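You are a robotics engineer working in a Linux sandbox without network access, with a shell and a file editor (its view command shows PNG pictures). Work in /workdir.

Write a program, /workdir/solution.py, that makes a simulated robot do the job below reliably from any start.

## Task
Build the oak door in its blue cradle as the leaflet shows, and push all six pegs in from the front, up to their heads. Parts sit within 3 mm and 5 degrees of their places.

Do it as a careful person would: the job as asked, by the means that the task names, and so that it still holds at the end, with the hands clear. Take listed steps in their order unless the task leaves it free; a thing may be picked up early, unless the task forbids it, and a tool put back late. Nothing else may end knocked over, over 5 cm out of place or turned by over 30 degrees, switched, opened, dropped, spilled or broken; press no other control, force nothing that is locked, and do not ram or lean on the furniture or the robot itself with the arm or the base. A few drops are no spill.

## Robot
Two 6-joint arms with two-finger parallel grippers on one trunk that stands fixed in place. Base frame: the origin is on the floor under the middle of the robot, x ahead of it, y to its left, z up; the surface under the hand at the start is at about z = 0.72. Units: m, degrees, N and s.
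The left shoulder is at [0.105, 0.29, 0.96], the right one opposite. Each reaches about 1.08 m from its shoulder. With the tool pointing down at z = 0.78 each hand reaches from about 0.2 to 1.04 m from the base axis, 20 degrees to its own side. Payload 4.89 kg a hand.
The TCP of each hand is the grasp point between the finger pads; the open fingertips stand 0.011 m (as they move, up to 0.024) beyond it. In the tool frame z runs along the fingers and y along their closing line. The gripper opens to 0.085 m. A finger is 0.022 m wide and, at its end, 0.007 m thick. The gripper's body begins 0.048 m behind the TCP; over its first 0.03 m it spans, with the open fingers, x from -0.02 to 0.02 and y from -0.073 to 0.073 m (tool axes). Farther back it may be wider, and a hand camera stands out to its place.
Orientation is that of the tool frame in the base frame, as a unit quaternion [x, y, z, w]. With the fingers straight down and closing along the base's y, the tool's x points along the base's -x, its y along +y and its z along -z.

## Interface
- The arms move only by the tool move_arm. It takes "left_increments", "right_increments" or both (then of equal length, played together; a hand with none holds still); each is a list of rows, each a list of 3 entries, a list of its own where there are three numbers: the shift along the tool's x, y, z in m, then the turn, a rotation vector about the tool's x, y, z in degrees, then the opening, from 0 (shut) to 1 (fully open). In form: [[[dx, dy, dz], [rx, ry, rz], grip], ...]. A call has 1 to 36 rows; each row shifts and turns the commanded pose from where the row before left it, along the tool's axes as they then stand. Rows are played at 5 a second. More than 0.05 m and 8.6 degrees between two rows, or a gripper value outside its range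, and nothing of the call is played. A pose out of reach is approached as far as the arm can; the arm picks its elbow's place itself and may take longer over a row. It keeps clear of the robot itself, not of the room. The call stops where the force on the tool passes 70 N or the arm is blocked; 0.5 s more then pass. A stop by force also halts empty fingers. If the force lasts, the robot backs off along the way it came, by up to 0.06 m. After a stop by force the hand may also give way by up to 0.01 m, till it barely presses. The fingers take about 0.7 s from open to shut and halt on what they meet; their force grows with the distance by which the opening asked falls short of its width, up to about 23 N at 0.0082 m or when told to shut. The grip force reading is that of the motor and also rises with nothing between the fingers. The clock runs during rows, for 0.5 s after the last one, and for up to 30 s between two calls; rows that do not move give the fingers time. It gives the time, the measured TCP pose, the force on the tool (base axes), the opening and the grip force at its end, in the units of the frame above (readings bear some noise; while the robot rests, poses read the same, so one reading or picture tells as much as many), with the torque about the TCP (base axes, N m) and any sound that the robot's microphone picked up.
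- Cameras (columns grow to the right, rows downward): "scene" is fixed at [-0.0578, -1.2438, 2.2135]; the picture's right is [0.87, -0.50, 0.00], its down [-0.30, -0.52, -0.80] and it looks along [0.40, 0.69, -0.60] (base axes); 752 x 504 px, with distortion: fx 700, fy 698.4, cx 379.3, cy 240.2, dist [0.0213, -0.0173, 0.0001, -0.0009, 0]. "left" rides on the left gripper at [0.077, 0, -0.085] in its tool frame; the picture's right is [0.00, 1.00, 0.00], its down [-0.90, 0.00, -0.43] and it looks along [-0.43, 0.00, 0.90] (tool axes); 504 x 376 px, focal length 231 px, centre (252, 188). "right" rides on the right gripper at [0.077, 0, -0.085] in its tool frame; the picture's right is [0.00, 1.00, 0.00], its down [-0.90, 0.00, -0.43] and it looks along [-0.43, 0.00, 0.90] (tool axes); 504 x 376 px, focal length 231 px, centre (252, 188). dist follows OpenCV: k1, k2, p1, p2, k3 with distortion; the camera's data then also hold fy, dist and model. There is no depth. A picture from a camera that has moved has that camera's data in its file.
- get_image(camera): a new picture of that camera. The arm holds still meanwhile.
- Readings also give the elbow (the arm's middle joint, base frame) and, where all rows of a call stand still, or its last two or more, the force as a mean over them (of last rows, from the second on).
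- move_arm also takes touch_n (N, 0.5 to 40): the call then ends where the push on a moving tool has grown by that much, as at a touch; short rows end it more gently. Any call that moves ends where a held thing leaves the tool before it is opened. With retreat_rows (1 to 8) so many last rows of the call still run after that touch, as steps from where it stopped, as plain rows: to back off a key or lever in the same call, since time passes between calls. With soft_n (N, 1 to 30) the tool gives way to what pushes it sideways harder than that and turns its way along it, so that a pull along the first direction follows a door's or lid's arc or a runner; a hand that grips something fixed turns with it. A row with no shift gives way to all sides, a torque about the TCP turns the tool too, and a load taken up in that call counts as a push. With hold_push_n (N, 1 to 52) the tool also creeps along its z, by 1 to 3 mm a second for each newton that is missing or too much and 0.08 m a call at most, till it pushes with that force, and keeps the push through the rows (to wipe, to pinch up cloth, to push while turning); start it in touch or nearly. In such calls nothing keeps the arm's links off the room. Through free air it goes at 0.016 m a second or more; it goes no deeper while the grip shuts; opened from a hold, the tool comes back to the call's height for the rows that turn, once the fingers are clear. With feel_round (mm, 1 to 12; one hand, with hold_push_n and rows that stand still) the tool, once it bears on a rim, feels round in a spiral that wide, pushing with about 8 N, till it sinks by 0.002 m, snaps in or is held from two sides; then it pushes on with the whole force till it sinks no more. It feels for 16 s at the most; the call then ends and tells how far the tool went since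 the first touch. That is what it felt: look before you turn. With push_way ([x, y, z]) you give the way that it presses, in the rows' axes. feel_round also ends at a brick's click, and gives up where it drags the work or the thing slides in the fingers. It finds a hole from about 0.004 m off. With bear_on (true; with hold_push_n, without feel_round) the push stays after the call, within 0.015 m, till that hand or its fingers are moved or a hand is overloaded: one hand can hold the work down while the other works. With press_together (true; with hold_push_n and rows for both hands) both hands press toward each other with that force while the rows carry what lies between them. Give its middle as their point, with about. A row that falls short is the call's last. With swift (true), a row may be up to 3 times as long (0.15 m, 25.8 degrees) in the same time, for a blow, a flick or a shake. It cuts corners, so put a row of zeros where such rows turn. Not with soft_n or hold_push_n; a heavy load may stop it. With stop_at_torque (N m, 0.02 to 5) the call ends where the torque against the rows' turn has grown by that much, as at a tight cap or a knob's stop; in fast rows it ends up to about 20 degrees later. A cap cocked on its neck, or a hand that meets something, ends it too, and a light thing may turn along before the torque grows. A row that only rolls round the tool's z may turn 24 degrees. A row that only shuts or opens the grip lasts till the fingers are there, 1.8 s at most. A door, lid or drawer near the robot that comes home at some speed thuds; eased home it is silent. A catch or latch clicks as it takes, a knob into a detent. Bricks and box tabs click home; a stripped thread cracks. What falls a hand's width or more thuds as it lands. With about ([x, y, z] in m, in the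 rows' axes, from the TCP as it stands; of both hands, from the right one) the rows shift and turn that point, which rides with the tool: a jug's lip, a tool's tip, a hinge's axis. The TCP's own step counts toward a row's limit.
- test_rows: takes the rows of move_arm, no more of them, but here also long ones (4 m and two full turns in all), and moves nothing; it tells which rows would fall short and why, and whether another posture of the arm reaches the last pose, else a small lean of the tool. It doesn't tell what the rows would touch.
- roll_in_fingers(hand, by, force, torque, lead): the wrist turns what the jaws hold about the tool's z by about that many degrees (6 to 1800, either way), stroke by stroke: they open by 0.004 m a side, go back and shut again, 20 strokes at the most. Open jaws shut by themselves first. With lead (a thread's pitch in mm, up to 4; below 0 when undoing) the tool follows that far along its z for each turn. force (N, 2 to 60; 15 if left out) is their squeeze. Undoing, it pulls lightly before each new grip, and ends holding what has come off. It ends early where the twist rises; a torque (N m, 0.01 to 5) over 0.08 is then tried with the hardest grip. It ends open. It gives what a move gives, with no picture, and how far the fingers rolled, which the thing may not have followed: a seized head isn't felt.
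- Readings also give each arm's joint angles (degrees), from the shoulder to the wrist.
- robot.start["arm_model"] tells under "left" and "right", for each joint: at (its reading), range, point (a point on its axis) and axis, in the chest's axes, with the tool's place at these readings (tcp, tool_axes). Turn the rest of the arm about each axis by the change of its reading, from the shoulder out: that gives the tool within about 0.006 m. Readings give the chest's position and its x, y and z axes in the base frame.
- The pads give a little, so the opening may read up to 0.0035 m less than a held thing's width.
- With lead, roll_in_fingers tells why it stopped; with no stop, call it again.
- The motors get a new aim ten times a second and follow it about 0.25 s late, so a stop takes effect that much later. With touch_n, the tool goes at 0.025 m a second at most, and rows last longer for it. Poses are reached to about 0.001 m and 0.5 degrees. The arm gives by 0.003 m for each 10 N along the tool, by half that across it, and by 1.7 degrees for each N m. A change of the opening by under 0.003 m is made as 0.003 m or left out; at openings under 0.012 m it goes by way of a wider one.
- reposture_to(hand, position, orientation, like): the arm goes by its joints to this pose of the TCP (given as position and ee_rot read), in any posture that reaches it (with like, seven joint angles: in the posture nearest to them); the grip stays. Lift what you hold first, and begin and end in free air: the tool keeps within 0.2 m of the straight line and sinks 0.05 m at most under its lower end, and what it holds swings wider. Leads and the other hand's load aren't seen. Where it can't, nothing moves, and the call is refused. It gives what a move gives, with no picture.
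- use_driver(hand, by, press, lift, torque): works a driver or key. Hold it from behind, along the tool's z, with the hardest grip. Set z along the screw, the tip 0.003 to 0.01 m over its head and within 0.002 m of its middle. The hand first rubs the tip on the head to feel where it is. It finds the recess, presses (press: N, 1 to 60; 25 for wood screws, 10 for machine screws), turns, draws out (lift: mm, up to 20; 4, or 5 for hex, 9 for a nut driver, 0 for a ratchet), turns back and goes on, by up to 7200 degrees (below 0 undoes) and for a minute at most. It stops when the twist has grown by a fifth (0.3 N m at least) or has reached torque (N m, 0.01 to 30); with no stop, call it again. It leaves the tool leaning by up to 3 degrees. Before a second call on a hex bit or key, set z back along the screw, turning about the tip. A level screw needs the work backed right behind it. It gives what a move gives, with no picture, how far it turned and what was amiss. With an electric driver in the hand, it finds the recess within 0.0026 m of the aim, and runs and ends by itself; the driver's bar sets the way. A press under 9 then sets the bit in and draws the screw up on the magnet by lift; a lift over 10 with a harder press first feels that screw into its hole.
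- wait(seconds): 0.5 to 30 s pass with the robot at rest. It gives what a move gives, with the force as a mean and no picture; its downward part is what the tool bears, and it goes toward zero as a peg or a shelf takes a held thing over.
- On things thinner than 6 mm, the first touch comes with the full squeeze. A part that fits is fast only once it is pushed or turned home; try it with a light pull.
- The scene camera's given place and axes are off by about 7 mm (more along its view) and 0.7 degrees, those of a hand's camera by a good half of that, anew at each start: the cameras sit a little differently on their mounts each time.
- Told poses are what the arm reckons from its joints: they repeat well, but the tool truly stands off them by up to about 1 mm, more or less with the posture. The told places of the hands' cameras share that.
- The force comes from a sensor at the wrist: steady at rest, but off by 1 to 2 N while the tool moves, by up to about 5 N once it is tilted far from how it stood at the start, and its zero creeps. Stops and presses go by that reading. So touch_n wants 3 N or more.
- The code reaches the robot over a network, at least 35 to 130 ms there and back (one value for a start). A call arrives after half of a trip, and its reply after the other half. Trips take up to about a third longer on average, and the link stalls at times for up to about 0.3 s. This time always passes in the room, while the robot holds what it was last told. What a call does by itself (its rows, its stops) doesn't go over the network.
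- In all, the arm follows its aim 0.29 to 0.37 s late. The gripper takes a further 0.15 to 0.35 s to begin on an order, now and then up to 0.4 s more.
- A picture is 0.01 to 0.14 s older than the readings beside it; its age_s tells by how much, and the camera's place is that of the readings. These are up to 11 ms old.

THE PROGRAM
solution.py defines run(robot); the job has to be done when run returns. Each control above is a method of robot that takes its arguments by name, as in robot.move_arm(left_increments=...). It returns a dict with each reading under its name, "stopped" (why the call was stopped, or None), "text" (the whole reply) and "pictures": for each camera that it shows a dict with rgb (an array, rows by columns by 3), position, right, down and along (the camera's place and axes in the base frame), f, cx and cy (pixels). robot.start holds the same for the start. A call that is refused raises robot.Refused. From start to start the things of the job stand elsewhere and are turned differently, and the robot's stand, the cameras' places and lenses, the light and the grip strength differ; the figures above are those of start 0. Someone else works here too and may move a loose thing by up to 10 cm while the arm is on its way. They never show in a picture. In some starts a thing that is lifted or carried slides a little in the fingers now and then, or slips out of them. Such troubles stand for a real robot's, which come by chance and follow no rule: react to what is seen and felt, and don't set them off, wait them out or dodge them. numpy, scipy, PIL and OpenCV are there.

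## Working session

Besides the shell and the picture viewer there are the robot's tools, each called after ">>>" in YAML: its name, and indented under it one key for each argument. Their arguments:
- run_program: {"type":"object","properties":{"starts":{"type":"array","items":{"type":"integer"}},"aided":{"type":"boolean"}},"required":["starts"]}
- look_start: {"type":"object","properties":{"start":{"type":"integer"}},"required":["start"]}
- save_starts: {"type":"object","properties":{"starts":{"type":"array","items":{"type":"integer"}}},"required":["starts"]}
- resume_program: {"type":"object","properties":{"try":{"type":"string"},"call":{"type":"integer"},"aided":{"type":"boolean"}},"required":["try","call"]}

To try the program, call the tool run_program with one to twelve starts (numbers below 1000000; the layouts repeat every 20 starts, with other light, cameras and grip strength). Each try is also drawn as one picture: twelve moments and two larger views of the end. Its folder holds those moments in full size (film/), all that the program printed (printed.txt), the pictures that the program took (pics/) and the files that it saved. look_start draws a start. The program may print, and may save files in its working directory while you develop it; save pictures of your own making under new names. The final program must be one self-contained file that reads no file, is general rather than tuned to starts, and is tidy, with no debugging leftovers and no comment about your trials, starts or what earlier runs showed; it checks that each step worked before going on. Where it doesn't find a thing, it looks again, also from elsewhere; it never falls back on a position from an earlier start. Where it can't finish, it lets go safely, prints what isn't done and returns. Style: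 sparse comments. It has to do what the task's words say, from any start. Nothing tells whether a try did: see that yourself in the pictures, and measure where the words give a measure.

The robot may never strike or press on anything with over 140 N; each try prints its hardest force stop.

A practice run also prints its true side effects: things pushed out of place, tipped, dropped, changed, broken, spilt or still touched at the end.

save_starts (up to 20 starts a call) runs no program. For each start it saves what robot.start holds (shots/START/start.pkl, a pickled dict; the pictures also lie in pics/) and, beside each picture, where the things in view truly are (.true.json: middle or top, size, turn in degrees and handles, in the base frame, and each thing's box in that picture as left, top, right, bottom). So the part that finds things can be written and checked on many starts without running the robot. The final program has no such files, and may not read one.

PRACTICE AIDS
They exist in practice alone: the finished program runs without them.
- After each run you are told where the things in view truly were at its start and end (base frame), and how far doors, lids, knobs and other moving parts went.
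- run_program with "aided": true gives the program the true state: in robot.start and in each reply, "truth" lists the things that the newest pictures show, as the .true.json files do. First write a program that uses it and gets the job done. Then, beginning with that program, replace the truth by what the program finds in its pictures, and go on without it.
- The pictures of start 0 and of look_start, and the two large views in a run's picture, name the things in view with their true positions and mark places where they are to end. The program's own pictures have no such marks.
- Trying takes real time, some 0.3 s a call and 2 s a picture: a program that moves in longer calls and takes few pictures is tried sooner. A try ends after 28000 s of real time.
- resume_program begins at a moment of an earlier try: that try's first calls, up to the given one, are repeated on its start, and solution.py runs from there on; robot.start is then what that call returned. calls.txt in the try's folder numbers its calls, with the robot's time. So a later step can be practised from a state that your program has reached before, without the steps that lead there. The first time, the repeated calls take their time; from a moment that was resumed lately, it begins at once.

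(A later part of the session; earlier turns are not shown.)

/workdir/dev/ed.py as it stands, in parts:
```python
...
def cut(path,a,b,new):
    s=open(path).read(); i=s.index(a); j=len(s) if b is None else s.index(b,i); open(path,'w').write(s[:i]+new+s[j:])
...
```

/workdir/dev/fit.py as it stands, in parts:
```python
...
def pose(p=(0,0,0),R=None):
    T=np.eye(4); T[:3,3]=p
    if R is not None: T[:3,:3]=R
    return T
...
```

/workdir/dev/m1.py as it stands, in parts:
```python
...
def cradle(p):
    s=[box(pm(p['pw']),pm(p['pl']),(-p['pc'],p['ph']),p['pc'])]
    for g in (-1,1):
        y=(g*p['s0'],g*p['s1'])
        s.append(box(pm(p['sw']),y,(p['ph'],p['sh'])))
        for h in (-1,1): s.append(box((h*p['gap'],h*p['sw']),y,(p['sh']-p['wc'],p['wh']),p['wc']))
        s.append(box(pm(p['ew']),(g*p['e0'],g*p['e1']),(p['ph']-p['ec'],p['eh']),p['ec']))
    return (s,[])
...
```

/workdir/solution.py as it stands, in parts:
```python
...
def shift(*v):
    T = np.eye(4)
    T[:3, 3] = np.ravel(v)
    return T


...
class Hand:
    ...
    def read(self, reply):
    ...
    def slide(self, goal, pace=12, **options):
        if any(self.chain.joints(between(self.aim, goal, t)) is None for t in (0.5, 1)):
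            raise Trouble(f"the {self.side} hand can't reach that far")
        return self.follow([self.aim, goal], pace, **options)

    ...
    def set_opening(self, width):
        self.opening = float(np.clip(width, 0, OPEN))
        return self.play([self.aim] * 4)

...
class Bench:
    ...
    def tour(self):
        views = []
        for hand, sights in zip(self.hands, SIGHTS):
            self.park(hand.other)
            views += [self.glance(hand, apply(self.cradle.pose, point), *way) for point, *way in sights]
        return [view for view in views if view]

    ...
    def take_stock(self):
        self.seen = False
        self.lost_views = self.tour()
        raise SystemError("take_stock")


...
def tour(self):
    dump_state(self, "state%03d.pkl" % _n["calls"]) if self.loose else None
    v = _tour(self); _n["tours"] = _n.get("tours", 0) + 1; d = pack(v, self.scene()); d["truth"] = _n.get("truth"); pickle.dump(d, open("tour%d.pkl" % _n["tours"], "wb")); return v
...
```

```bash
cd /workdir && cat src/d_hand.py src/e_find.py src/f_steps.py src/g_bench.py
```

```text
# ---------------------------------------------------------------- moving a hand

class Hand:
    def __init__(self, robot, side):
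        self.robot, self.side = robot, side
        start = robot.start
        self.chain = Chain(side, 1000 * np.add(start["chest position"], start["arm_model"][side]["point"][0]))
        self.read(start)
        self.aim, self.opening = self.pose, OPEN
        self.mount = Body(None, inv(self.pose) @ camera_pose(start["pictures"][side]))
        self.rest = shift(self.chain.base + (320, 20 * self.chain.mirror[1], 150)) @ HALF_TURNS[1]
        self.parked = self.spheres([self.chain.joints(self.rest)])
        self.other = self.load = self.hold = None
        self.claim, self.brink = [], 0

    def read(self, reply):
        def get(name):
            return np.array(reply[f"{self.side}_{name}"], float)

        self.pose = shift(1000 * get("position"))
        self.pose[:3, :3] = Rotation.from_quat(get("ee_rot")).as_matrix()
        self.force, self.width = get("contact_force"), 1000 * float(get("gripper_width"))
        self.angles = np.delete(get("joint angles"), 2)

    def look(self, picture=None):
        picture = picture or self.robot.get_image(camera=self.side)["pictures"][self.side]
        return View(picture, self.mount, [Body(hand_shape(round(h.width)), h.pose) for h in (self, self.other)])

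    def viewpoint(self, point, heading, dip, distance):
        """The tool pose from which a point shows well clear of the fingers."""
        sight = shift(point) @ turn(Z, heading) @ turn(Y, dip) @ shift(-distance * X)
        return sight @ turn(Y, -16) @ frame(0 * X, Y, Z, X) @ inv(self.mount.pose)

    def play(self, poses, **options):
        """Sends a row for each pose; gives the reason if the robot stopped short."""
        steps = [untwist(inv(a) @ b) for a, b in zip([self.aim] + poses, poses)]
        rows = [[(s[:3] / 1000).tolist(), s[3:].tolist(), self.opening / OPEN] for s in steps]
        stopped = None
        for i in range(0, len(rows), 36):
            reply = self.robot.move_arm(**{f"{self.side}_increments": rows[i:i + 36]}, **options)
            self.read(reply)
            stopped = reply["stopped"]
            if stopped:
                break
        self.aim = self.pose if stopped else poses[-1]
        if self.load:
            self.load.pose = self.pose @ self.hold
            if self.width < 4 or "left the tool" in (stopped or ""):
                self.load = None
                raise Trouble("the part slipped out of the fingers")
        return stopped

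    def follow(self, path, pace, **options):
        """Moves along closely spaced poses at up to pace mm a row, easing in and out."""
        steps = np.array([untwist(inv(a) @ b) for a, b in zip(path, path[1:])])
        rows = np.r_[0, np.cumsum(np.maximum(norm(steps[:, :3], axis=1) / pace, norm(steps[:, 3:], axis=1) / 7))]
        count = int(np.ceil(rows[-1] + 1.01))
        speed = np.r_[0.5, np.ones(count - 2), 0.5]
        marks = np.interp(np.cumsum(speed) / speed.sum() * rows[-1], rows, np.arange(len(path)))
        at = np.minimum(marks.astype(int), len(path) - 2)
        return self.play([between(path[i], path[i + 1], m - i) for i, m in zip(at, marks)] + path[-1:], **options)

    def slide(self, goal, pace=12, **options):
        if any(self.chain.joints(between(self.aim, goal, t)) is None for t in (0.5, 1)):
            raise Trouble(f"the {self.side} hand can't reach that far")
        return self.follow([self.aim, goal], pace, **options)

    def settle(self, goal, back, tolerance):
        """Brings the load to a pose, backing off to come again where the joints stick."""
        aim = goal
        for tries_left in (2, 1, 0):
            stopped = self.slide(aim, 3, touch_n=6)
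            error = apply(goal @ self.hold, self.load.shape.corners) - self.load.corners()
            if stopped or not tries_left or norm(np.cross(error, back), axis=1).max() < norm(back) * tolerance:
                return
            aim = between(aim, goal @ inv(self.pose) @ aim, 0.8)
            self.slide(shift(back) @ aim, 4)

    def set_opening(self, width):
        self.opening = float(np.clip(width, 0, OPEN))
        return self.play([self.aim] * 4)

    def spheres(self, qs, width=None, load=None):
        balls = hand_balls(round(width or max(self.width, self.opening)))[0]
        return self.chain.balls(qs, balls if load is None else np.r_[balls, load])

    def room(self, qs, bodies, load=None):
        """The clearance of the arm, its hand and its load from these bodies and from the other arm."""
        own, other = self.spheres(qs, load=load), self.other
        return min(clearance(*own, bodies), gap(own, other.spheres([other.angles] + other.claim)) - 10)

    def route(self, goal, bodies):
        q = self.chain.joints(goal)
        load = carried_balls(self.load.shape, self.hold) if self.load else None
        bodies = [b for b in bodies if b is not self.load]

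        def room(qs):
            over_table = self.chain.forward(qs)[0][:, 0, 3].min() - self.brink if self.load else np.inf
            return min(self.room(qs, bodies, load), over_table)

        return None if q is None else find_path(self.chain, self.angles, q, room)

    def travel(self, route):
        for a, b in zip(route, route[1:]):
            path = [self.aim] + list(self.chain.forward(joint_line(a, b, 1.5)[1:])[0])
            stopped = self.follow(path, 25 if self.load else 40) if len(path) > 1 else None
            if stopped:
                raise Trouble(f"the {self.side} hand was stopped: {stopped}")
            # The rows are relative, so the robot's aim drifts away from the one kept here.
            self.aim = between(self.aim, self.pose, 0.75)


# ---------------------------------------------------------------- finding things by their colour

CELL = 4


def chroma(view):
    r, g, b = np.log(cv2.GaussianBlur(view.image, (0, 0), 1.0) + 4).transpose(2, 0, 1)
    return r - g, g - b


def blue(view, table):
    red, yellow = chroma(view)
    return np.clip((-red - yellow - 0.08) / 0.1, 0, 1)


def oak(view, table):
    """How much redder than the table each pixel is."""
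    red, yellow = chroma(view)
    hue = red - 0.75 * yellow
    patch = np.c_[np.mgrid[-280:60:10, -500:500:10].reshape(2, -1).T, np.zeros(3400)]
    patch = apply(table, patch)
    column, row = view.project(patch[view.shows(patch, [])]).round().astype(int).T
    wooden = (red + yellow)[row, column] > 0.15
    if wooden.sum() < 20:
        return np.zeros_like(hue)
    plain_hue = np.percentile(hue[row, column][wooden], 40)
    plain_warmth = np.percentile((red + yellow)[row, column][wooden], 40)
    return np.clip((hue - plain_hue - 0.02) / 0.045, 0, 1) * np.clip((red + yellow - plain_warmth + 0.2) / 0.1, 0, 1)


class Search:
    """Looks for resting shapes in the space that all views show in one colour."""

    def __init__(self, views, colour, table, area, known=()):
        self.views, self.table, self.known = views, table, list(known)
        self.grid = np.stack(np.meshgrid(*(np.arange(*span(side), CELL) for side in area), 0), -1)[:, :, 0]
        self.colours = [colour(view, table) for view in views]
        self.free = [1 - view.covered(view.hands + self.known) for view in views]

    def exclude(self, body):
        self.known.append(body)
        self.free = [free * (1 - view.covered([body])) for view, free in zip(self.views, self.free)]

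    def layer(self, height):
        points, sums = apply(self.table, self.grid + height * Z), 0
        for view, colour, free in zip(self.views, self.colours, self.free):
            sums += cv2.remap(np.dstack([colour * free, free]), view.project(points).astype(np.float32), None, 1)
        return (sums[..., 0] / (sums[..., 1] + 0.4)) ** 3

    def candidates(self, shape, rest, yaws, count=3):
        """The likeliest poses, with their scores, of a shape that rests like this at some of these yaws."""
        lo, hi = np.sort(apply(rest, shape.corners), axis=0)[[0, -1]]
        heights = np.linspace(lo[2], hi[2], 9)[[2, 4, 6, 7]]
        filled = np.mean([self.layer(h) for h in heights], 0)
        above = self.layer(hi[2] + 14)
        half = np.maximum((hi - lo)[:2] / 2, CELL)
        size = int((norm(half) + 14) / CELL) + 1
        cells = np.dstack(np.meshgrid(*[np.arange(-size, size + 1) * CELL] * 2))
        scores = []
        for yaw in yaws:
            out = (abs(cells @ turn(Z, yaw)[:2, :2]) - half).max(2)
            inside = np.clip(0.5 - out / CELL, 0, 1)
            around = np.clip(2 - abs(out - 8) / CELL, 0, 1)
            inside, around = inside / inside.sum(), around / around.sum()
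            scores.append(cv2.filter2D(filled, -1, inside - 0.7 * around) - 0.5 * cv2.filter2D(above, -1, inside))
        best, found = np.max(scores, 0), []
        while len(found) < count and best.max() > 0.03:
            cell = np.unravel_index(best.argmax(), best.shape)
            yaw = yaws[np.argmax([score[cell] for score in scores])]
            found.append((best[cell], self.table @ shift(self.grid[cell]) @ turn(Z, yaw) @ rest))
            best[norm(self.grid - self.grid[cell], axis=2) < 25] = -1
        return found

    def find(self, variants, yaws, reach, count=12):
        """The best match among variants (shape, resting pose) that all take up the same space, or None."""
        shape, rest = variants[0]
        trials = []
        for filled, pose in self.candidates(shape, rest, yaws, count):
            body = Body(shape, pose)
            trials.append((snap(self.views, body, self.known, lattice((reach, reach))) + 0.2 * filled, body))
        if not trials:
            return None
        body = max(trials, key=lambda trial: trial[0])[1]
        fit(self.views, {body: (4, 4, 4, 1, 1, 2)}, self.known, reaches=COARSE[1:], arm_error=(0.1, 0.02))
        body = max((Body(other, body.pose @ inv(rest) @ pose) for other, pose in variants),
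                   key=lambda variant: evidence(self.views, variant, self.known))
        return body if support(self.views, body, self.known)[0] > 0.28 else None


# ---------------------------------------------------------------- grips and steps

Grip = namedtuple("Grip", "cost hold width")
Plan = namedtuple("Plan", "cost hand hold width")
STANDOFF = 45
UPRIGHT = np.eye(4)
MARGIN = {STILE: 9, END_RAIL: 8, CENTRE_RAIL: 8, PANEL: 7, PEG: 6}


def grip(cost, axis, point, approach, flip, width, depth):
    """Fingers that close along the axis and reach past the point by depth; hold is the part in the tool frame."""
    tcp = point - approach * (fingertip(width) - depth)
    return Grip(cost, inv(frame(tcp, np.cross(axis * flip, approach), axis * flip, approach)), width)


def from_above(axis, lean):
    return apply(turn(axis, lean), -Z)


def grips_through(cost, height, width, depth):
    return [grip(cost + abs(lean) / 20, X, height * Z, from_above(X, lean), flip, width, depth)
            for lean in (0, -12, 12, -24, 24, -35, 35, -45, 45) for flip in SIDES]


def peg_grip(cost, lean, corner, side):
    """One corner of the pads, the leading (-1) or the trailing (1), lies at a point of the head."""
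    hold = grip(cost, Y, corner, from_above(Y, lean), 1, 10, 0).hold
    return Grip(cost, shift(11 * side * X) @ hold, 10)


def grips_round(axis, width, points, depth=3):
    across = np.roll(axis, 1)
    return [grip(norm(point) / 60, axis, np.array(point), apply(turn(axis, angle), across), flip, width, depth)
            for point in points for angle in range(0, 360, 15) for flip in SIDES]


def roomy(shape, grips):
    """The grips that keep the palm and knuckles off the part."""
    def room(option):
        balls, fingers = hand_balls(round(option.width))
        return clearance(balls[fingers:, :3], balls[fingers:, 3], [Body(shape, option.hold)])

    return [option for option in grips if room(option) > 3]


RAIL_GRIPS = grips_through(3, 48, 22, 14) + [
    grip(abs(lean + 30) / 20 + (flip < 0) + (height > 50) / 2, Y, height * Z, from_above(Y, lean), flip, 45, 14)
    for lean in range(-60, 31, 10) for flip in SIDES for height in (46, 54)]
PEG_GRIPS = [peg_grip(abs(lean + 42) / 10, lean, -6.5 * X, -1) for lean in (-30, -36, -42, -48, -55, -62)]
PEG_GRIPS += [peg_grip(9, lean, -14 * X - 3.6 * Z, 1) for lean in (-30, -40, -50)]

# Grips with which a part goes to its seat, for a part that faces as the door does.
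GRIPS = {shape: roomy(shape, grips) for shape, grips in (
    (STILE, grips_through(0, 7, 22, 14)), (END_RAIL, RAIL_GRIPS), (CENTRE_RAIL, RAIL_GRIPS), (PEG, PEG_GRIPS),
    (PANEL, grips_through(0, 28, 14, 11) + grips_through(0.3, 40, 14, 11) + grips_through(1.5, 63, 7.6, 8)))}


@lru_cache(None)
def any_grips(shape):
    """Grips that only have to lift a part, however it lies."""
    if shape is STILE:
        points = [y * Y for y in (0, -25, 25, -45, 45)]
        return roomy(shape, grips_round(X, 22, points) + grips_round(Z, 45, points))
    if shape is PANEL:
        points = [(0, 0, z) for z in (-30, 30)] + [(0, y, z) for y in (-22, 22) for z in (-30, 0, 30)]
        return roomy(shape, grips_round(X, 14, points, 6))
    if shape is PEG:
        return grips_round(Y, 10, [-11 * X], 2) + grips_round(Z, 10, [-11 * X], 2)
    points = [z * Z for z in (0, -25, 25, -45, 45)]
    return roomy(shape, grips_round(X, 22, points) + grips_round(Y, 45, points))


class Step:
    """The way runs from where the part is lined up by eye to just before it meets its hosts."""

    def __init__(self, name, shape, place, way, hosts=(), facing=UPRIGHT, give=2):
        self.name, self.shape, self.way, self.hosts, self.facing, self.give = name, shape, way, hosts, facing, give
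        self.pose, self.out = shift(place) @ facing, way[-1] / norm(way[-1])


def leaflet_steps():
    lower = Step("lower stile", STILE, 72.5 * Z, [60 * Z, 41 * Z])
    rails = [Step(f"{name} rail", shape, y * Y + 160 * Z, [53 * Z, 35 * Z], [lower], facing)
             for name, shape, y, facing in zip(("left", "centre", "right"), (END_RAIL, CENTRE_RAIL, END_RAIL), JOINTS,
                                               (UPRIGHT, UPRIGHT, HALF_TURNS[2]))]
    panels = [Step(f"{name} panel", PANEL, y * Y + 159.5 * Z, [147 * Z - 32 * X, 145 * Z - 14 * X, 144 * Z], hosts)
              for name, y, hosts in (("left", PITCH / 2, rails[:2]), ("right", -PITCH / 2, rails[1:]))]
    upper = Step("upper stile", STILE, 247.5 * Z, [55 * Z, 35 * Z], rails, HALF_TURNS[1])
    pegs = [Step(f"{row} {name} peg", PEG, y * Y + z * Z - 8.5 * X, [-38 * X, -26 * X], [host], give=give)
            for row, z, host, give in (("lower", 78, lower, 4), ("upper", 242, upper, 18))
            for name, y in zip(("left", "centre", "right"), JOINTS)]
    return [lower, rails[0], rails[2], rails[1], *panels, upper, *pegs]


STEPS = leaflet_steps()

# Kinds of part as they are laid out: count, variants (shape, resting pose), yaws, search reach.
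STOCK = [
    (2, [(STILE, shift(22.5 * Z) @ HALF_TURNS[1]), (STILE, shift(22.5 * Z))], np.arange(-90, 90, 2), 8),
    (3, [(END_RAIL, shift(103 * Z)), (END_RAIL, shift(103 * Z) @ HALF_TURNS[2])], [0], 20),
    (6, [(PEG_HEAD, shift(33 * Z) @ turn(Y, -4))], [0], 8),
    (2, [(PANEL, shift(78.5 * Z))], [0], 24)]
RACKS = {END_RAIL: RAIL_RACK, CENTRE_RAIL: RAIL_RACK, PANEL: PANEL_RACK, PEG: PEG_BLOCK}

# Each hand's views of the table: the point looked at, heading, dip and distance.
SIGHTS = [[((-70, 230, 60), -75, 45, 380), ((-90, 130, 40), -35, 55, 400),
           ((-80, 0, 30), 0, 68, 390), ((-70, -60, 30), 30, 52, 420)],
          [((-70, -300, 50), 75, 45, 380), ((-90, -200, 30), 40, 55, 400),
           ((-90, -280, 30), 0, 60, 360), ((-70, -90, 30), 5, 52, 430)]]
NUDGES = sorted(itertools.product((0, -12, 12, -24, 24, -40, 40), (0, -8, 8, -16, 18), (0, 40, 90, 150, 210)),
                key=lambda n: abs(n[0]) / 14 + abs(n[1]) / 8 + n[2] / 60)


# ---------------------------------------------------------------- knowing where things are

class Bench:
    """The two hands and what they have seen of the table."""

    def __init__(self, robot):
        self.robot = robot
        self.hands = left, right = Hand(robot, "left"), Hand(robot, "right")
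        left.other, right.other = right, left
        self.cradle = Body(CRADLE, shift(800, 0, 720))
        self.loose, self.racks, self.placed = [], [], {}
        self.seen = False

    def scene(self, *without):
        return [b for b in [self.cradle] + self.loose + self.racks + list(self.placed.values()) if b not in without]

    def obstacles(self, *without):
        shapes = [TABLE, LEAFLET] + [UNSEEN] * (not self.seen)
        return self.scene(*without) + [Body(shape, self.cradle.pose) for shape in shapes]

    def along(self, offset):
        return shift(self.cradle.pose[:3, :3] @ offset)

    def goal(self, step):
        """Where a step's part belongs, given where its hosts were last seen."""
        offsets = []
        for host in step.hosts:
            nearest = apply(inv(host.pose), step.pose[:3, 3] + step.way[-1]).clip(host.shape.lo, host.shape.hi)
            offsets.append(apply(self.placed[host].pose, nearest) - apply(self.cradle.pose @ host.pose, nearest))
        return shift(np.mean(offsets or [0 * X], 0)) @ self.cradle.pose @ step.pose

    def move(self, hand, goal):
        route = hand.route(goal, self.obstacles())
        if route is None and not hand.other.load:
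            aside = hand.other.route(hand.other.rest, self.obstacles())
            if aside:
                hand.other.travel(aside)
                route = hand.route(goal, self.obstacles())
        if route is None:
            raise Trouble(f"the {hand.side} hand has no free way")
        hand.travel(route)

    def park(self, hand):
        if norm(untwist(inv(hand.rest) @ hand.pose)) > 20:
            self.move(hand, hand.rest)
        if self.seen and hand.opening > 25:
            hand.set_opening(20)

    def glance(self, hand, point, heading, dip, distance, through=()):
        """A view of a point past some bodies from about this direction, or None where the hand can't get to any."""
        obstacles = self.obstacles()

        def usable(goal):
            q = hand.chain.joints(goal)
            eye = (goal @ hand.mount.pose)[:3, 3]
            return q is not None and hand.room([q], obstacles) > 16 and not hidden(eye, point[None], through)[0]

        goals = (hand.viewpoint(point, *np.add((heading, dip, distance), more)) for more in NUDGES)
        for goal in itertools.islice(filter(usable, goals), 0, 12, 4):
            route = hand.route(goal, obstacles)
            if route:
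                hand.travel(route)
                return hand.look()
        return None

    def tour(self):
        views = []
        for hand, sights in zip(self.hands, SIGHTS):
            self.park(hand.other)
            views += [self.glance(hand, apply(self.cradle.pose, point), *way) for point, *way in sights]
        return [view for view in views if view]

    def spot_cradle(self, views):
        search = Search(views, blue, shift(720 * Z), ((400, 1200), 850))
        found = search.candidates(PLATE, UPRIGHT, np.arange(-90, 90, 3), 1)
        if not found:
            raise Trouble("the cradle isn't in sight")
        self.cradle.pose = found[0][1]

    def survey(self):
        views = [hand.look(self.robot.start["pictures"][hand.side]) for hand in self.hands]
        self.spot_cradle(views)
        self.cradle.pose = shift(self.cradle.pose[:3, 3])
        views += self.tour()
        for hand in self.hands:
            align_mount([view for view in views if view.mount is hand.mount])
        self.spot_cradle(views)
        snap(views, self.cradle, [], lattice((14, 14)))
        mounts = {hand.mount: (4, 0.4) for hand in self.hands}
        fit(views, {self.cradle: (10, 10, 2, 0.02, 0.02, 3), **mounts}, [], reaches=COARSE + FINE)
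        search = Search(views, oak, self.cradle.pose, ((-320, 80), (-520, 450)), [self.cradle])
        for count, *kind in STOCK:
            for _ in range(count):
                part = search.find(*kind)
                if part is None:
                    raise Trouble("a part isn't in sight")
                part.shape = PEG if part.shape is PEG_HEAD else part.shape
                search.exclude(part)
                self.loose.append(part)
                if part.shape in RACKS:
                    self.racks.append(Body(RACKS[part.shape], shift((part.pose - self.cradle.pose)[:3, 3]) @ self.cradle.pose))
                    search.known.append(self.racks[-1])
        scene = self.scene()
        max((p for p in self.loose if p.shape is END_RAIL), key=lambda rail: evidence(
            views, Body(CENTRE_RAIL, rail.pose), self.scene(rail)) - evidence(views, rail, scene)).shape = CENTRE_RAIL
        for part in self.loose[:2]:
            snap(views, part, scene, lattice((0, 40), 1), part.pose)
        fit(views, {self.cradle: (1, 1, 1, 0.02, 0.02, 0.2), **dict.fromkeys(self.loose, (2, 0.5)), **mounts}, scene)
        self.seen = True
        for hand in self.hands:
            hand.brink = apply(self.cradle.pose, -250 * X)[0]

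    def measure(self, views, part, sigma):
        """Fits a part and the door so far to some views."""
        door = {}
        for step, other in self.placed.items():
            if other is not part and other.shape is not PEG:
                other.pose, door[other] = self.cradle.pose @ step.pose, (0.6, 0.8, 0.4, 0.1, 0.4, 0.1)
        fit(views, {part: sigma, **door}, self.scene(), [self.cradle], COARSE[1:])
        return support(views, part, self.scene())[0]

    def take_stock(self):
        self.seen = False
        self.lost_views = self.tour()
        raise SystemError("take_stock")
```

```bash
cd /workdir && cat src/h_job.py dev/wrap.py dev/ld.py dev/sum.sh dev/lg.sh dev/ed.py dev/dev.sh
```

```text
# ---------------------------------------------------------------- the job

class Job(Bench):
    def way_out(self, part):
        """The offsets by which a part comes free of what holds it."""
        for step in STEPS:
            off = apply(inv(self.cradle.pose), part.pose[:3, 3]) - step.pose[:3, 3]
            if step.shape is part.shape and norm(np.cross(off, step.out)) < 6 and -4 < off @ step.out < norm(step.way[-1]):
                return [offset - step.out * (off @ step.out) for offset in step.way[::-1]]
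        racked = any(norm((rack.pose - part.pose)[:3, 3]) < 6 for rack in self.racks)
        return [-38 * X if racked and part.shape is PEG else 48 * Z]

    def effort(self, hand, poses, width, part):
        """How awkward some tool poses are for a hand that is open round a part; infinite where it can't take them."""
        qs = [hand.chain.joints(T) for T in poses]
        if any(q is None for q in qs):
            return np.inf
        spheres = hand.spheres(qs, width + 2 * MARGIN[part.shape])
        room = min(clearance(*spheres, self.obstacles(part)), gap(spheres, hand.other.parked) - 25)
        if room < 0.5:
            return np.inf
        slack = np.minimum(qs - LIMITS[:, 0], LIMITS[:, 1] - qs).min(0)
        across = max(0, -poses[0][1, 3] * hand.chain.mirror[1])
        return max(0, 10 - room) / 4 + np.clip(25 - slack, 0, None).sum() / 8 + across / 300

    def pick_effort(self, hand, part, hold, width):
        pose = part.pose @ inv(hold)
        if pose[2, 2] > 0.05:
            return np.inf
        poses = [pose, pose @ shift(-STANDOFF * Z)] + [self.along(offset) @ pose for offset in self.way_out(part)]
        return self.effort(hand, poses, width, part)

    def seat(self, step, hold):
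        """The tool's pose with the part home, or with the fingers at the door where they cover a peg's shaft."""
        proud = 0
        if step.shape is PEG:
            proud = max(0, apply(inv(hold), box(11, 0, fingertip(10)))[:, 0].max() + 4)
        return self.along(proud * step.out) @ self.goal(step) @ inv(hold) if proud < 13 else None

    def seat_effort(self, hand, part, step, hold, width):
        seat = self.seat(step, hold)
        if seat is None or seat[2, 2] > -0.25:
            return np.inf
        way = [self.along(offset) @ self.goal(step) @ inv(hold) for offset in step.way]
        return self.effort(hand, [seat, seat @ shift(-STANDOFF * Z)] + way, width, part)

    def seatings(self, hand, part, step):
        """The grips with which a hand can bring a part to its seat, easiest first."""
        plans = []
        for option in GRIPS[part.shape]:
            hold = option.hold @ step.facing
            cost = option.cost + self.seat_effort(hand, part, step, hold, option.width)
            plans += [Plan(cost, hand, hold @ same, option.width) for same in SYMMETRY[part.shape]]
        return ranked(plans)

    def fetch(self, step):
        """Picks up a part for a step, if possible with a grip that takes it to its seat."""
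        parts = sorted((p for p in self.loose if p.shape is step.shape), key=lambda p: p.pose[0, 3] - p.pose[1, 3] / 9)
        parts.sort(key=lambda p: norm((p.pose - self.goal(step))[:3, 3]) > 30)
        finals = [self.seatings(hand, parts[0], step) for hand in self.hands]
        for part in parts:
            plans = ranked(plan._replace(cost=plan.cost + self.pick_effort(plan.hand, part, plan.hold, plan.width))
                           for plan in sum(finals, []))
            if plans:
                return self.pick(part, plans[0])
        for part in parts:
            plans = ranked(Plan(option.cost + self.pick_effort(hand, part, option.hold, option.width), hand, *option[1:])
                           for hand in self.hands for option in any_grips(part.shape))
            for plan in plans[:60]:
                if self.meeting(part, plan, finals[plan.hand is self.hands[0]]):
                    return self.pick(part, plan)
            if plans:
                return self.pick(part, plans[0])
        raise Trouble(f"no hand can take a part for the {step.name}")

    def pick(self, part, plan):
        hand, giver = plan.hand, plan.hand.other if plan.hand.other.load else None
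        if not giver:
            self.park(hand.other)
        hand.opening = plan.width + 2 * MARGIN[part.shape]
        self.move(hand, part.pose @ inv(plan.hold) @ shift(-STANDOFF * Z))
        before, scene, views = part.pose, self.scene(), [hand.look()]
        if giver:
            views.append(giver.look())
            self.find_in_fingers(giver, views)
        elif part.shape is STILE:
            hand.claim = [hand.chain.joints(part.pose @ inv(plan.hold))]
            views += filter(None, [self.glance(hand.other, part.pose[:3, 3], 0, 38, 330)])
            hand.claim = []
            snap(views, part, scene, lattice((0, 110), 1), part.pose, 0.01)
        snap(views, part, scene, lattice((6, 6), 1), reluctance=0.05)
        fit(views, {part: (1.5, 0.5)}, scene, reaches=COARSE[1:], arm_error=(0.2, 0.04))
        if support(views, part, scene)[0] < 0.27 or abs(part.corners() - apply(before, part.shape.corners)).max() > 12:
            raise Trouble("the part isn't where it was")
        grasp = part.pose @ inv(plan.hold)
        hand.slide(grasp @ shift(-0.75 * STANDOFF * Z), 6)
        hand.aim = between(hand.aim, hand.pose, 0.6)
        if hand.slide(grasp, 5, touch_n=8):
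            raise Trouble("the fingers met something")
        hand.set_opening(0)
        if not -7.5 < hand.width - plan.width < 2 or hand.width < 6:
            raise Trouble("the fingers didn't close on the part")
        # The pads square the part up and centre it between them.
        hand.load, hand.hold = part, twist(untwist(inv(hand.pose) @ grasp) * (1, 0, 1, 0, 1, 0)) @ plan.hold
        if giver:
            self.release(giver)
            self.park(giver)
            return
        if part.shape is STILE:
            self.park(hand.other)
        start = hand.aim
        for offset in self.way_out(part):
            if hand.slide(self.along(offset) @ start, 6):
                raise Trouble("the part didn't come free")

    def meeting(self, part, giving, takings):
        """A plan for the taker and a pose of the part at which one hand can pass it to the other, or None."""
        giver, margin = giving.hand, 2 * MARGIN[part.shape]
        table = apply(inv(self.cradle.pose), 700 * X)
        middle = apply(self.cradle.pose, (-170, np.clip(table[1], -330, 200), 0))

        def spheres(plan, backs):
            balls = hand_balls(round(plan.width + margin))[0]
            return np.vstack([apply(inv(plan.hold), balls[:, :3] - back * Z) for back in backs]), np.tile(balls[:, 3], len(backs))

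        for taking in [t for t in takings if gap(spheres(giving, (0, 20, 45)), spheres(t, (0, 20, 45))) > 12][:6]:
            options = []
            for height, attitude in itertools.product((200, 300), ATTITUDES):
                pose = shift(middle + height * Z) @ attitude
                tools = [[pose @ inv(p.hold) @ shift(-back * Z) for back in (0, STANDOFF)] for p in (giving, taking)]
                if tools[0][0][2, 2] > 0.1 or tools[1][0][2, 2] > 0.1:
                    continue
                qs = [[p.hand.chain.joints(T) for T in poses] for p, poses in zip((giving, taking), tools)]
                if all(q is not None for q in qs[0] + qs[1]):
                    slack = np.minimum(qs - LIMITS[:, 0], LIMITS[:, 1] - qs).min()
                    options.append((min(slack, 35) - height / 20, pose, qs))
            for _, pose, qs in sorted(options, key=lambda option: -option[0])[:30]:
                arms = [p.hand.spheres(q, p.width + margin) for p, q in zip((giving, taking), qs)]
                links = [p.hand.chain.balls(q, ROUGH_HAND[3:]) for p, q in zip((giving, taking), qs)]
                carried = carried_balls(part.shape, pose)
                rooms = [clearance(*s, self.obstacles(part)) for s in arms + [(carried[:, :3], carried[:, 3])]]
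                if min(rooms + [gap(arms[0], links[1]), gap(arms[1], links[0])]) > 30:
                    return taking, pose
        return None

    def hand_over(self, giver, step):
        part, taker = giver.load, giver.other
        giving = Plan(0, giver, giver.hold, giver.width)
        found = self.meeting(part, giving, self.seatings(taker, part, step))
        if not found:
            finals = self.seatings(giver, part, step)
            options = ranked(Plan(option.cost, taker, *option[1:]) for option in any_grips(part.shape))
            found = next(filter(None, (self.meeting(part, giving, [option]) for option in options
                                       if self.meeting(part, option, finals))), None)
        if not found:
            raise Trouble("the hands can't pass the part")
        taking, pose = found
        self.park(taker)
        self.move(giver, pose @ inv(giver.hold))
        self.pick(part, taking)

    def find_in_fingers(self, hand, views):
        """Searches the ways in which a part can slide between the pads; gives how firmly its pose is then known."""
        part, pads = hand.load, hand.pose @ shift((fingertip(hand.width) - 8) * Z)
        size = norm(part.shape.hi)
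        reach, turning, step = (5, 25, 1) if part.shape is PEG else (20, 12, 2)
        slides = lattice((reach, 0, reach / 2 + 2, 0, turning), (step, 1, step, 1, np.degrees(step / size), 1))
        part.pose = hand.pose @ hand.hold
        snap(views, part, self.scene(), slides, pads, 0.1 if part.shape is PEG else 0.06)
        return firmness((2, 0.7, 2, 0.12, np.degrees(2.5 / size), 0.12), inv(pads) @ part.pose)

    def witness(self, hand, step, point):
        """This hand's view and the other hand's, which looks along the closing line."""
        sideways = abs(hand.pose[:3, 1] @ self.cradle.pose[:3, 1]) > 0.7
        way = (76 * hand.chain.mirror[1], 22, 200) if sideways else (0, 20, 260)
        seat = self.seat(step, hand.hold)
        hand.claim = [q for q in map(hand.chain.joints, (seat, seat @ shift(-STANDOFF * Z))) if q is not None]
        blocking = self.scene(hand.load) + [Body(hand_shape(round(hand.width)), hand.pose)]
        other = self.glance(hand.other, point, *way, blocking)
        hand.claim = []
        return [hand.look()] + [other] * bool(other)

    def place(self, hand, step):
        """Lines the held part up by eye and pushes it home; after a miss it backs off and looks again."""
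        part = hand.load
        self.move(hand, self.along(step.way[0]) @ self.goal(step) @ inv(hand.hold))
        lead = -step.out * (abs(step.out) @ part.shape.hi - 3)
        for offset in AIMS:
            for _ in range(3):
                before = part.corners()
                views = self.witness(hand, step, (self.along(lead) @ part.pose)[:3, 3])
                if self.measure(views, part, self.find_in_fingers(hand, views)) < 0.2:
                    raise Trouble("the part doesn't show in the fingers")
                hand.hold = inv(hand.pose) @ part.pose
                moved = abs(part.corners() - before).max()
                if self.seat_effort(hand, part, step, hand.hold, hand.width) == np.inf:
                    return
                if moved < 5:
                    break
                hand.slide(self.along(step.way[0]) @ self.goal(step) @ inv(hand.hold), 5, touch_n=6)
            aside = np.array([Y, np.cross(step.out, Y)]).T @ offset
            if self.insert(hand, step, self.along(aside)):
                self.release(hand)
                return self.check(step, part)
            for point in step.way[::-1]:
                hand.slide(self.along(point) @ self.goal(step) @ inv(hand.hold), 5)
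        raise Trouble(f"the {step.name} doesn't go in")

    def insert(self, hand, step, aside):
        *way, last = [aside @ self.along(point) @ self.goal(step) @ inv(hand.hold) for point in step.way]
        if any(hand.slide(pose, 4, touch_n=6) for pose in way):
            return False
        hand.settle(last, self.along(8 * step.out)[:3, 3], 0.6 if step.shape is PEG else 1)
        seat, out = self.seat(step, hand.hold), self.along(step.out)[:3, 3]

        def short():
            return out @ (hand.pose - seat)[:3, 3]

        def push(force):
            return hand.slide(shift(-(short() + step.give) * out) @ hand.aim, 2.5, touch_n=force)

        # Each stop leaves the hand where the chamfers have steered it, so a new push goes on from there.
        home = 0 if step.give > 10 else 3.5
        push(6)
        for force in (10, 13, 13) if short() > home else [10] * (step.shape is PEG):
            if not push(force) or short() < home:
                break
        if short() > home:
            hand.play([hand.aim] * 3, hold_push_n=10, feel_round=3, push_way=(-out @ hand.aim[:3, :3]).tolist())
            hand.aim = hand.pose
            push(12)
        return short() < home

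    def release(self, hand):
        opening = hand.width + 2 * MARGIN[hand.load.shape]
        hand.load = None
        hand.set_opening(opening)
        hand.slide(hand.aim @ shift(-STANDOFF * Z), 10)

    def check(self, step, part):
        views = [hand.look() for hand in self.hands]
        part.pose = self.goal(step)
        snap(views, part, self.scene(), np.outer(range(-1, 16), np.r_[step.out, 0, 0, 0]), self.cradle.pose, 0.02)
        seen = self.measure(views, part, (2, 0.6))
        if seen < 0.25:
            raise Trouble(f"the {step.name} doesn't show in its place")
        off = (part.corners() - apply(self.goal(step), part.shape.corners)) @ self.cradle.pose[:3, :3]
        if (off @ step.out).max() < (4.5 if step.shape is PANEL else 2) and abs(off).max() < 5:
            self.loose.remove(part)
            self.placed[step] = part

    def advance(self, step):
        """Does the next thing that a step needs."""
        hand = next((hand for hand in self.hands if hand.load), None)
        if hand is None:
            return self.fetch(step)
        part = hand.load
        effort, same = min(((self.seat_effort(hand, part, step, hand.hold @ same, hand.width), same)
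                            for same in SYMMETRY[part.shape]), key=lambda option: option[0])
        if effort == np.inf:
            return self.hand_over(hand, step)
        hand.hold, part.pose = hand.hold @ same, part.pose @ same
        self.place(hand, step)


def ranked(plans):
    return sorted((plan for plan in plans if plan.cost < np.inf), key=lambda plan: plan.cost)


ATTITUDES = [turn(Z, yaw) @ turn(Y, pitch) @ turn(X, roll)
             for yaw in range(0, 360, 30) for pitch in range(-90, 91, 30) for roll in range(0, 360, 30)]
AIMS = [(0, 0), (0, 0), (1.3, 0), (-1.3, 0), (0, 1.3), (0, -1.3)]


def run(robot):
    job = Job(robot)
    job.survey()
    for step in STEPS:
        for _ in range(8):
            if step not in job.placed:
                try:
                    job.advance(step)
                except Trouble:
                    job.take_stock()
    for hand in job.hands:
        job.park(hand)


# ======== development logging
import pickle, traceback, time, os
np.set_printoptions(suppress=True, linewidth=220, precision=2)
_log = open("log.txt", "w"); _n = {"calls": 0, "fit": 0, "job": None, "t0": time.time()}
NM = {STILE: "stile", END_RAIL: "end", CENTRE_RAIL: "centre", PANEL: "panel", PEG: "peg", CRADLE: "cradle"}
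def log(*a): print(*a, file=_log, flush=True)
def rel(T):
    return untwist(inv(_n["job"].cradle.pose) @ T)
class Spy:
    def __init__(s, r): s.r = r; s.start = r.start; s.Refused = r.Refused
    def __getattr__(s, k):
        def f(**kw):
            _n["calls"] += 1; rep = getattr(s.r, k)(**kw); _n["rep"] = rep
            if "truth" in rep and k == "get_image": _n["truth"] = rep["truth"]
            return rep
        return f
_play = Hand.play
def play(self, poses, **o):
    try: st = _play(self, poses, **o)
    except Trouble: log("   #%d lost at" % _n["calls"], rel(self.pose)[:3].round(0), _n["rep"]["stopped"], "of", len(poses), "thud" * ("thud" in _n["rep"]["text"])); raise
    rep = _n["rep"]
    snd = [l for l in rep["text"].split("\n") if any(w in l.lower() for w in ("sound", "heard", "click", "thud"))]
    log("   #%d t%.0f %s n%d" % (_n["calls"], rep["clock"], self.side[0], len(poses)), "at", rel(self.pose)[:3].round(1), "err", (self.pose - poses[-1])[:3, 3].round(1),
        "%.1f°" % norm(untwist(inv(self.pose) @ poses[-1])[3:]), "F", self.force.round(1), "w%.1f" % self.width, o or "", (st or "")[:90], *snd)
    return st
Hand.play = play
def overlay(view, bodies, scene, sc=2):
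    im = cv2.resize(view.image.astype(np.uint8)[:, :, ::-1], None, fx=sc, fy=sc, interpolation=cv2.INTER_CUBIC)
    for i, b in enumerate(bodies):
        P, D = view.outline(b, scene)
        a, c = [(view.project(P + q * .25 * D) + .5) * sc - .5 for q in (-1, 1)]
        for p, q in zip(a, c): cv2.line(im, tuple((p * 16).astype(int)), tuple((q * 16).astype(int)), (0, 255, 0) if i == 0 else (255, 255, 0), 1, cv2.LINE_AA, 4)
    return cv2.rotate(im, cv2.ROTATE_180)
SHAPES = {v: k for k, v in list(globals().items()) if isinstance(v, Shape)}
def pack(views, bodies):
    return dict(views=[dict(rgb=v.image.astype(np.uint8), f=v.focal, c=v.centre, side=int(v.mount is _n["job"].hands[1].mount), mount=v.mount.pose, hands=[b.pose for b in v.hands], w=v.widths) for v in views],
                bodies=[(SHAPES.get(b.shape), b.pose) for b in bodies])
_look = Hand.look
def look(self, *a):
    v = _look(self, *a); v.widths = [round(h.width) for h in (self, self.other)]; return v
Hand.look = look
_fit = fit
def fit(views, loose, scene, anchors=(), *a, **kw):
    job = _n["job"]
    if not job.seen or _n.get("quiet"): return _fit(views, loose, scene, anchors, *a, **kw)
    _n["fit"] += 1; before = {b: b.pose for b in list(loose) + [v.hand for v in views]}
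    everything = list(dict.fromkeys(list(loose) + list(anchors) + scene)); data = pack(views, everything); data.update(n=len(loose), anchors=len(anchors), sig=list(loose.values()))
    pickle.dump(data, open("fit%03d.pkl" % _n["fit"], "wb"))
    out = _fit(views, loose, scene, anchors, *a, **kw)
    for b in loose:
        if b.shape and b is list(loose)[0]: log("  fit%03d" % _n["fit"], NM.get(b.shape), rel(b.pose).round(1), "moved", np.r_[(b.pose - before[b])[:3, 3], untwist(inv(before[b]) @ b.pose)[3:]].round(1), "sup", np.round([support([v], b, scene) for v in views], 2).tolist())
    if 0: log("         views moved", *[np.r_[(v.hand.pose - before[v.hand])[:3, 3], untwist(inv(before[v.hand]) @ v.hand.pose)[3:]].round(2) for v in views])
    for i, v in enumerate(views): cv2.imwrite("fit%03d_%d.jpg" % (_n["fit"], i), overlay(v, [b for b in list(loose) + list(anchors) if b.shape], list(loose)[:1] + scene))
    return out
_pick = Job.pick
def pick(self, part, plan):
    G = part.pose @ inv(plan.hold)
    log("== pick", NM[part.shape], plan.hand.side, "giver" * bool(plan.hand.other.load), "cost %.1f w%.0f z" % (plan.cost, plan.width), G[:3, 2], "cam", G[:3, 0], "real %.0fs" % (time.time() - _n["t0"]))
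    return _pick(self, part, plan)
Job.pick = pick
_place = Job.place
def place(self, hand, step):
    G = self.goal(step) @ inv(hand.hold); log("== place", step.name, hand.side, "z", G[:3, 2], "cam", G[:3, 0]); return _place(self, hand, step)
Job.place = place
_fif = Job.find_in_fingers
def fif(self, hand, views):
    b = hand.load.pose; pads = hand.pose @ shift((fingertip(hand.width) - 8) * Z); out = _fif(self, hand, views)
    log("  slid", untwist(inv(pads) @ hand.load.pose @ inv(b) @ pads)[[0, 2, 4]].round(1), "views", len(views)); return out
Job.find_in_fingers = fif
_insert = Job.insert
def insert(self, hand, step, aside):
    ok = _insert(self, hand, step, aside); log("  INSERT", step.name, "ok" if ok else "MISS", "goal", rel(self.goal(step))[:3].round(1), "part", rel(hand.load.pose)[:3].round(1)); return ok
Job.insert = insert
_check = Job.check
def check(self, step, part):
    _check(self, step, part); log("  CHECK", step.name, "ok" if step in self.placed else "BAD", untwist(inv(self.goal(step)) @ part.pose).round(1))
Job.check = check
def dump_state(job, name):
    st = dict(cradle=job.cradle.pose.tolist(), loose=[(SHAPES[b.shape], b.pose.tolist()) for b in job.loose], racks=[(SHAPES[b.shape], b.pose.tolist()) for b in job.racks],
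              placed={s.name: b.pose.tolist() for s, b in job.placed.items()}, call=_n["calls"],
              hands=[dict(mount=h.mount.pose.tolist(), aim=h.aim.tolist(), opening=h.opening, brink=h.brink, load=job.loose.index(h.load) if h.load else None, hold=None if h.hold is None else h.hold.tolist()) for h in job.hands])
    pickle.dump(st, open(name, "wb"))
_advance = Job.advance
def advance(self, step):
    dump_state(self, "state%03d.pkl" % _n["calls"]); return _advance(self, step)
Job.advance = advance
_tour = Job.tour
def tour(self):
    dump_state(self, "state%03d.pkl" % _n["calls"]) if self.loose else None
    v = _tour(self); _n["tours"] = _n.get("tours", 0) + 1; d = pack(v, self.scene()); d["truth"] = _n.get("truth"); pickle.dump(d, open("tour%d.pkl" % _n["tours"], "wb")); return v
Job.tour = tour
_init = Job.__init__
def init(self, robot): _n["job"] = self; _init(self, robot)
Job.__init__ = init
_trouble = Trouble.__init__
def trouble(self, *a): log("!! TROUBLE", *a); Exception.__init__(self, *a)
Trouble.__init__ = trouble
_run = run
def run(robot):
    try: _run(Spy(robot))
    except Exception: log(traceback.format_exc()); print(traceback.format_exc()[-300:])
    log("done real %.0fs" % (time.time() - _n["t0"]))
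exec(open('/tmp/lib.py').read())
import pickle,time,sys,glob,json
sys.path.insert(0,'/workdir/dev'); from show import tile
np.set_printoptions(suppress=True,linewidth=200,precision=2)
OFF={0:(0,0),1:(-50,-250),15:(-50,-250),2:(-50,-50),11:(-50,-50),3:(0,-100),4:(0,-500),5:(-150,50),13:(0,-200),19:(0,-200),**{k:(-50,-150) for k in (6,10,16,17)}}
def trueC(k):
    o=OFF.get(k%20,(0,0)); return shift(890+o[0],350+o[1],720)
def load(path):
    D=pickle.load(open(path,'rb')); mounts={}; views=[]
    for d in D:
        m=mounts.setdefault(d['side'],Body(None,d['mount']))
        views.append(View(dict(rgb=d['rgb'],f=d['f'],cx=d['c'][0]+.5,cy=d['c'][1]+.5),m,[Body(hand_shape(d.get('w',(85,85))[i]),p) for i,p in enumerate(d['hands'])]))
    return views,mounts
def draw(view,bodies,sc=2,crop=(0,0,504,300),scene=None):
    im=cv2.resize(view.image.astype(np.uint8)[:,:,::-1],None,fx=sc,fy=sc,interpolation=cv2.INTER_CUBIC)
    for b in bodies:
        P=apply(b.pose,b.shape.points); D=b.shape.steps@b.pose[:3,:3].T
        ok=view.shows(P,scene or bodies) if b is not view.hand else np.ones(len(P),bool)
        a,c=[(view.project(P[ok]+q*.3*D[ok])+.5)*sc-.5 for q in (-1,1)]
        for p,q in zip(a,c): cv2.line(im,tuple((p*16).astype(int)),tuple((q*16).astype(int)),(0,255,0),1,cv2.LINE_AA,4)
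    return cv2.rotate(im[int(crop[1]*sc):int(crop[3]*sc),int(crop[0]*sc):int(crop[2]*sc)],cv2.ROTATE_180)
def loadfit(path):
    d=pickle.load(open(path,'rb')); M={}
    V=[View(dict(rgb=v['rgb'],f=v['f'],cx=v['c'][0]+.5,cy=v['c'][1]+.5),M.setdefault(v['side'],Body(None,v['mount'])),[Body(hand_shape(w),p) for w,p in zip(v['w'],v['hands'])]) for v in d['views']]
    return V,[Body(globals()[n] if n else None,p) for n,p in d['bodies']],d
def zoom(view,bodies,scene,centre,half=(55,40),sc=6):
    im=cv2.resize(view.image.astype(np.uint8)[:,:,::-1],None,fx=sc,fy=sc,interpolation=cv2.INTER_CUBIC)
    for i,b in enumerate(bodies):
        P,D=view.outline(b,scene); a,c=[(view.project(P+q*.25*D)+.5)*sc-.5 for q in (-1,1)]
        for p,q in zip(a,c): cv2.line(im,tuple((p*16).astype(int)),tuple((q*16).astype(int)),(0,255,0) if i==0 else (255,255,0),1,cv2.LINE_AA,4)
    c=view.project(centre)*sc
    return cv2.rotate(cv2.getRectSubPix(im,(int(2*half[0]*sc),int(2*half[1]*sc)),tuple(map(float,c))),cv2.ROTATE_180)
def loadstate(run,call=None,robot=None):
    k=int(run.split('start')[1])%20; f=sorted(glob.glob(f'/workdir/runs/{run}/state*.pkl'))
    st=pickle.load(open(f[-1] if call is None else f'/workdir/runs/{run}/state{call:03d}.pkl','rb'))
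    class R: pass
    r=R(); r.start=pickle.load(open(f'/workdir/shots/{k}/start.pkl','rb')); job=Job(r); job.seen=True; job.cradle.pose=np.array(st['cradle'])
    mk=lambda L:[Body(globals()[n],np.array(p)) for n,p in L]
    job.loose,job.racks=mk(st['loose']),mk(st['racks']); job.placed={s:Body(s.shape,np.array(st['placed'][s.name])) for s in STEPS if s.name in st['placed']}
    for h,d in zip(job.hands,st['hands']):
        h.mount.pose=np.array(d['mount']); h.aim=h.pose=np.array(d['aim']); h.opening=d['opening']; h.width=max(h.opening,10); h.brink=d['brink']; h.angles=h.chain.joints(h.pose)
        if d['load'] is not None: h.load=job.loose[d['load']]; h.hold=np.array(d['hold'])
    return job
#!/bin/bash
# one-line-per-event summary
for d in "$@"; do echo "## $d $(tail -1 $d/log.txt)"; awk '/^== pick/{p=$3" "$4" "$5} /slid/{s=$0; gsub(/[\[\]]/," ",s); split(s,a," "); if (a[2]^2+a[3]^2>9||a[4]^2>25||a[6]<2) print "  ["p"]" $0} /MISS|BAD|TROUBLE|lost at|Error|thud|stopped in row.*(block|passed)/{print "  ["p"] " $0} /CHECK.* ok/{n++} END{print "  placed",n}' $d/log.txt | sed 's/  */ /g' | cut -c1-170; done
#!/bin/bash
grep -v "^ *File\|^    [a-z_~^]\|^ *[~^]*$\|^Traceback\|^<run\|^$" $1/log.txt | sed 's/stopped in row \([0-9]*\) ([a-z]* hand): the force on the tool changed.*/TOUCH \1/; s/{.touch_n.: \([0-9]*\)}/t\1/; s/  */ /g' | cut -c1-190
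def sub(path,a,b,n=1):
    s=open(path).read(); assert s.count(a)>=1,(path,a); open(path,'w').write(s.replace(a,b) if n==0 else s.replace(a,b,n))
def cut(path,a,b,new):
    s=open(path).read(); i=s.index(a); j=len(s) if b is None else s.index(b,i); open(path,'w').write(s[:i]+new+s[j:])
A,B,C,D,E,F,G,H=['/workdir/src/'+n for n in 'a_shapes.py b_arm.py c_vision.py d_hand.py e_find.py f_steps.py g_bench.py h_job.py'.split()]
cd /workdir; sh dev/mk.sh; cat /tmp/lib.py dev/wrap.py > solution.py
```

```bash
cd /workdir && cat > /tmp/e.py <<'EOF'
exec(open('/workdir/dev/ed.py').read())
cut(G,"    def take_stock(self):",None,'''    def take_stock(self):
        for hand in self.hands:
            if not hand.load and hand.pose[2, 3] < self.cradle.pose[2, 3] + 330:
                hand.set_opening(hand.width + 10)
                hand.slide(hand.aim @ shift(-50 * Z), 8)
        self.seen = False
        self.lost_views = self.tour()
        raise SystemError("take_stock")
''')
EOF
python3 /tmp/e.py && sh dev/dev.sh && python3 -c "exec(open('solution.py').read())"
```

```text
(no output)
```

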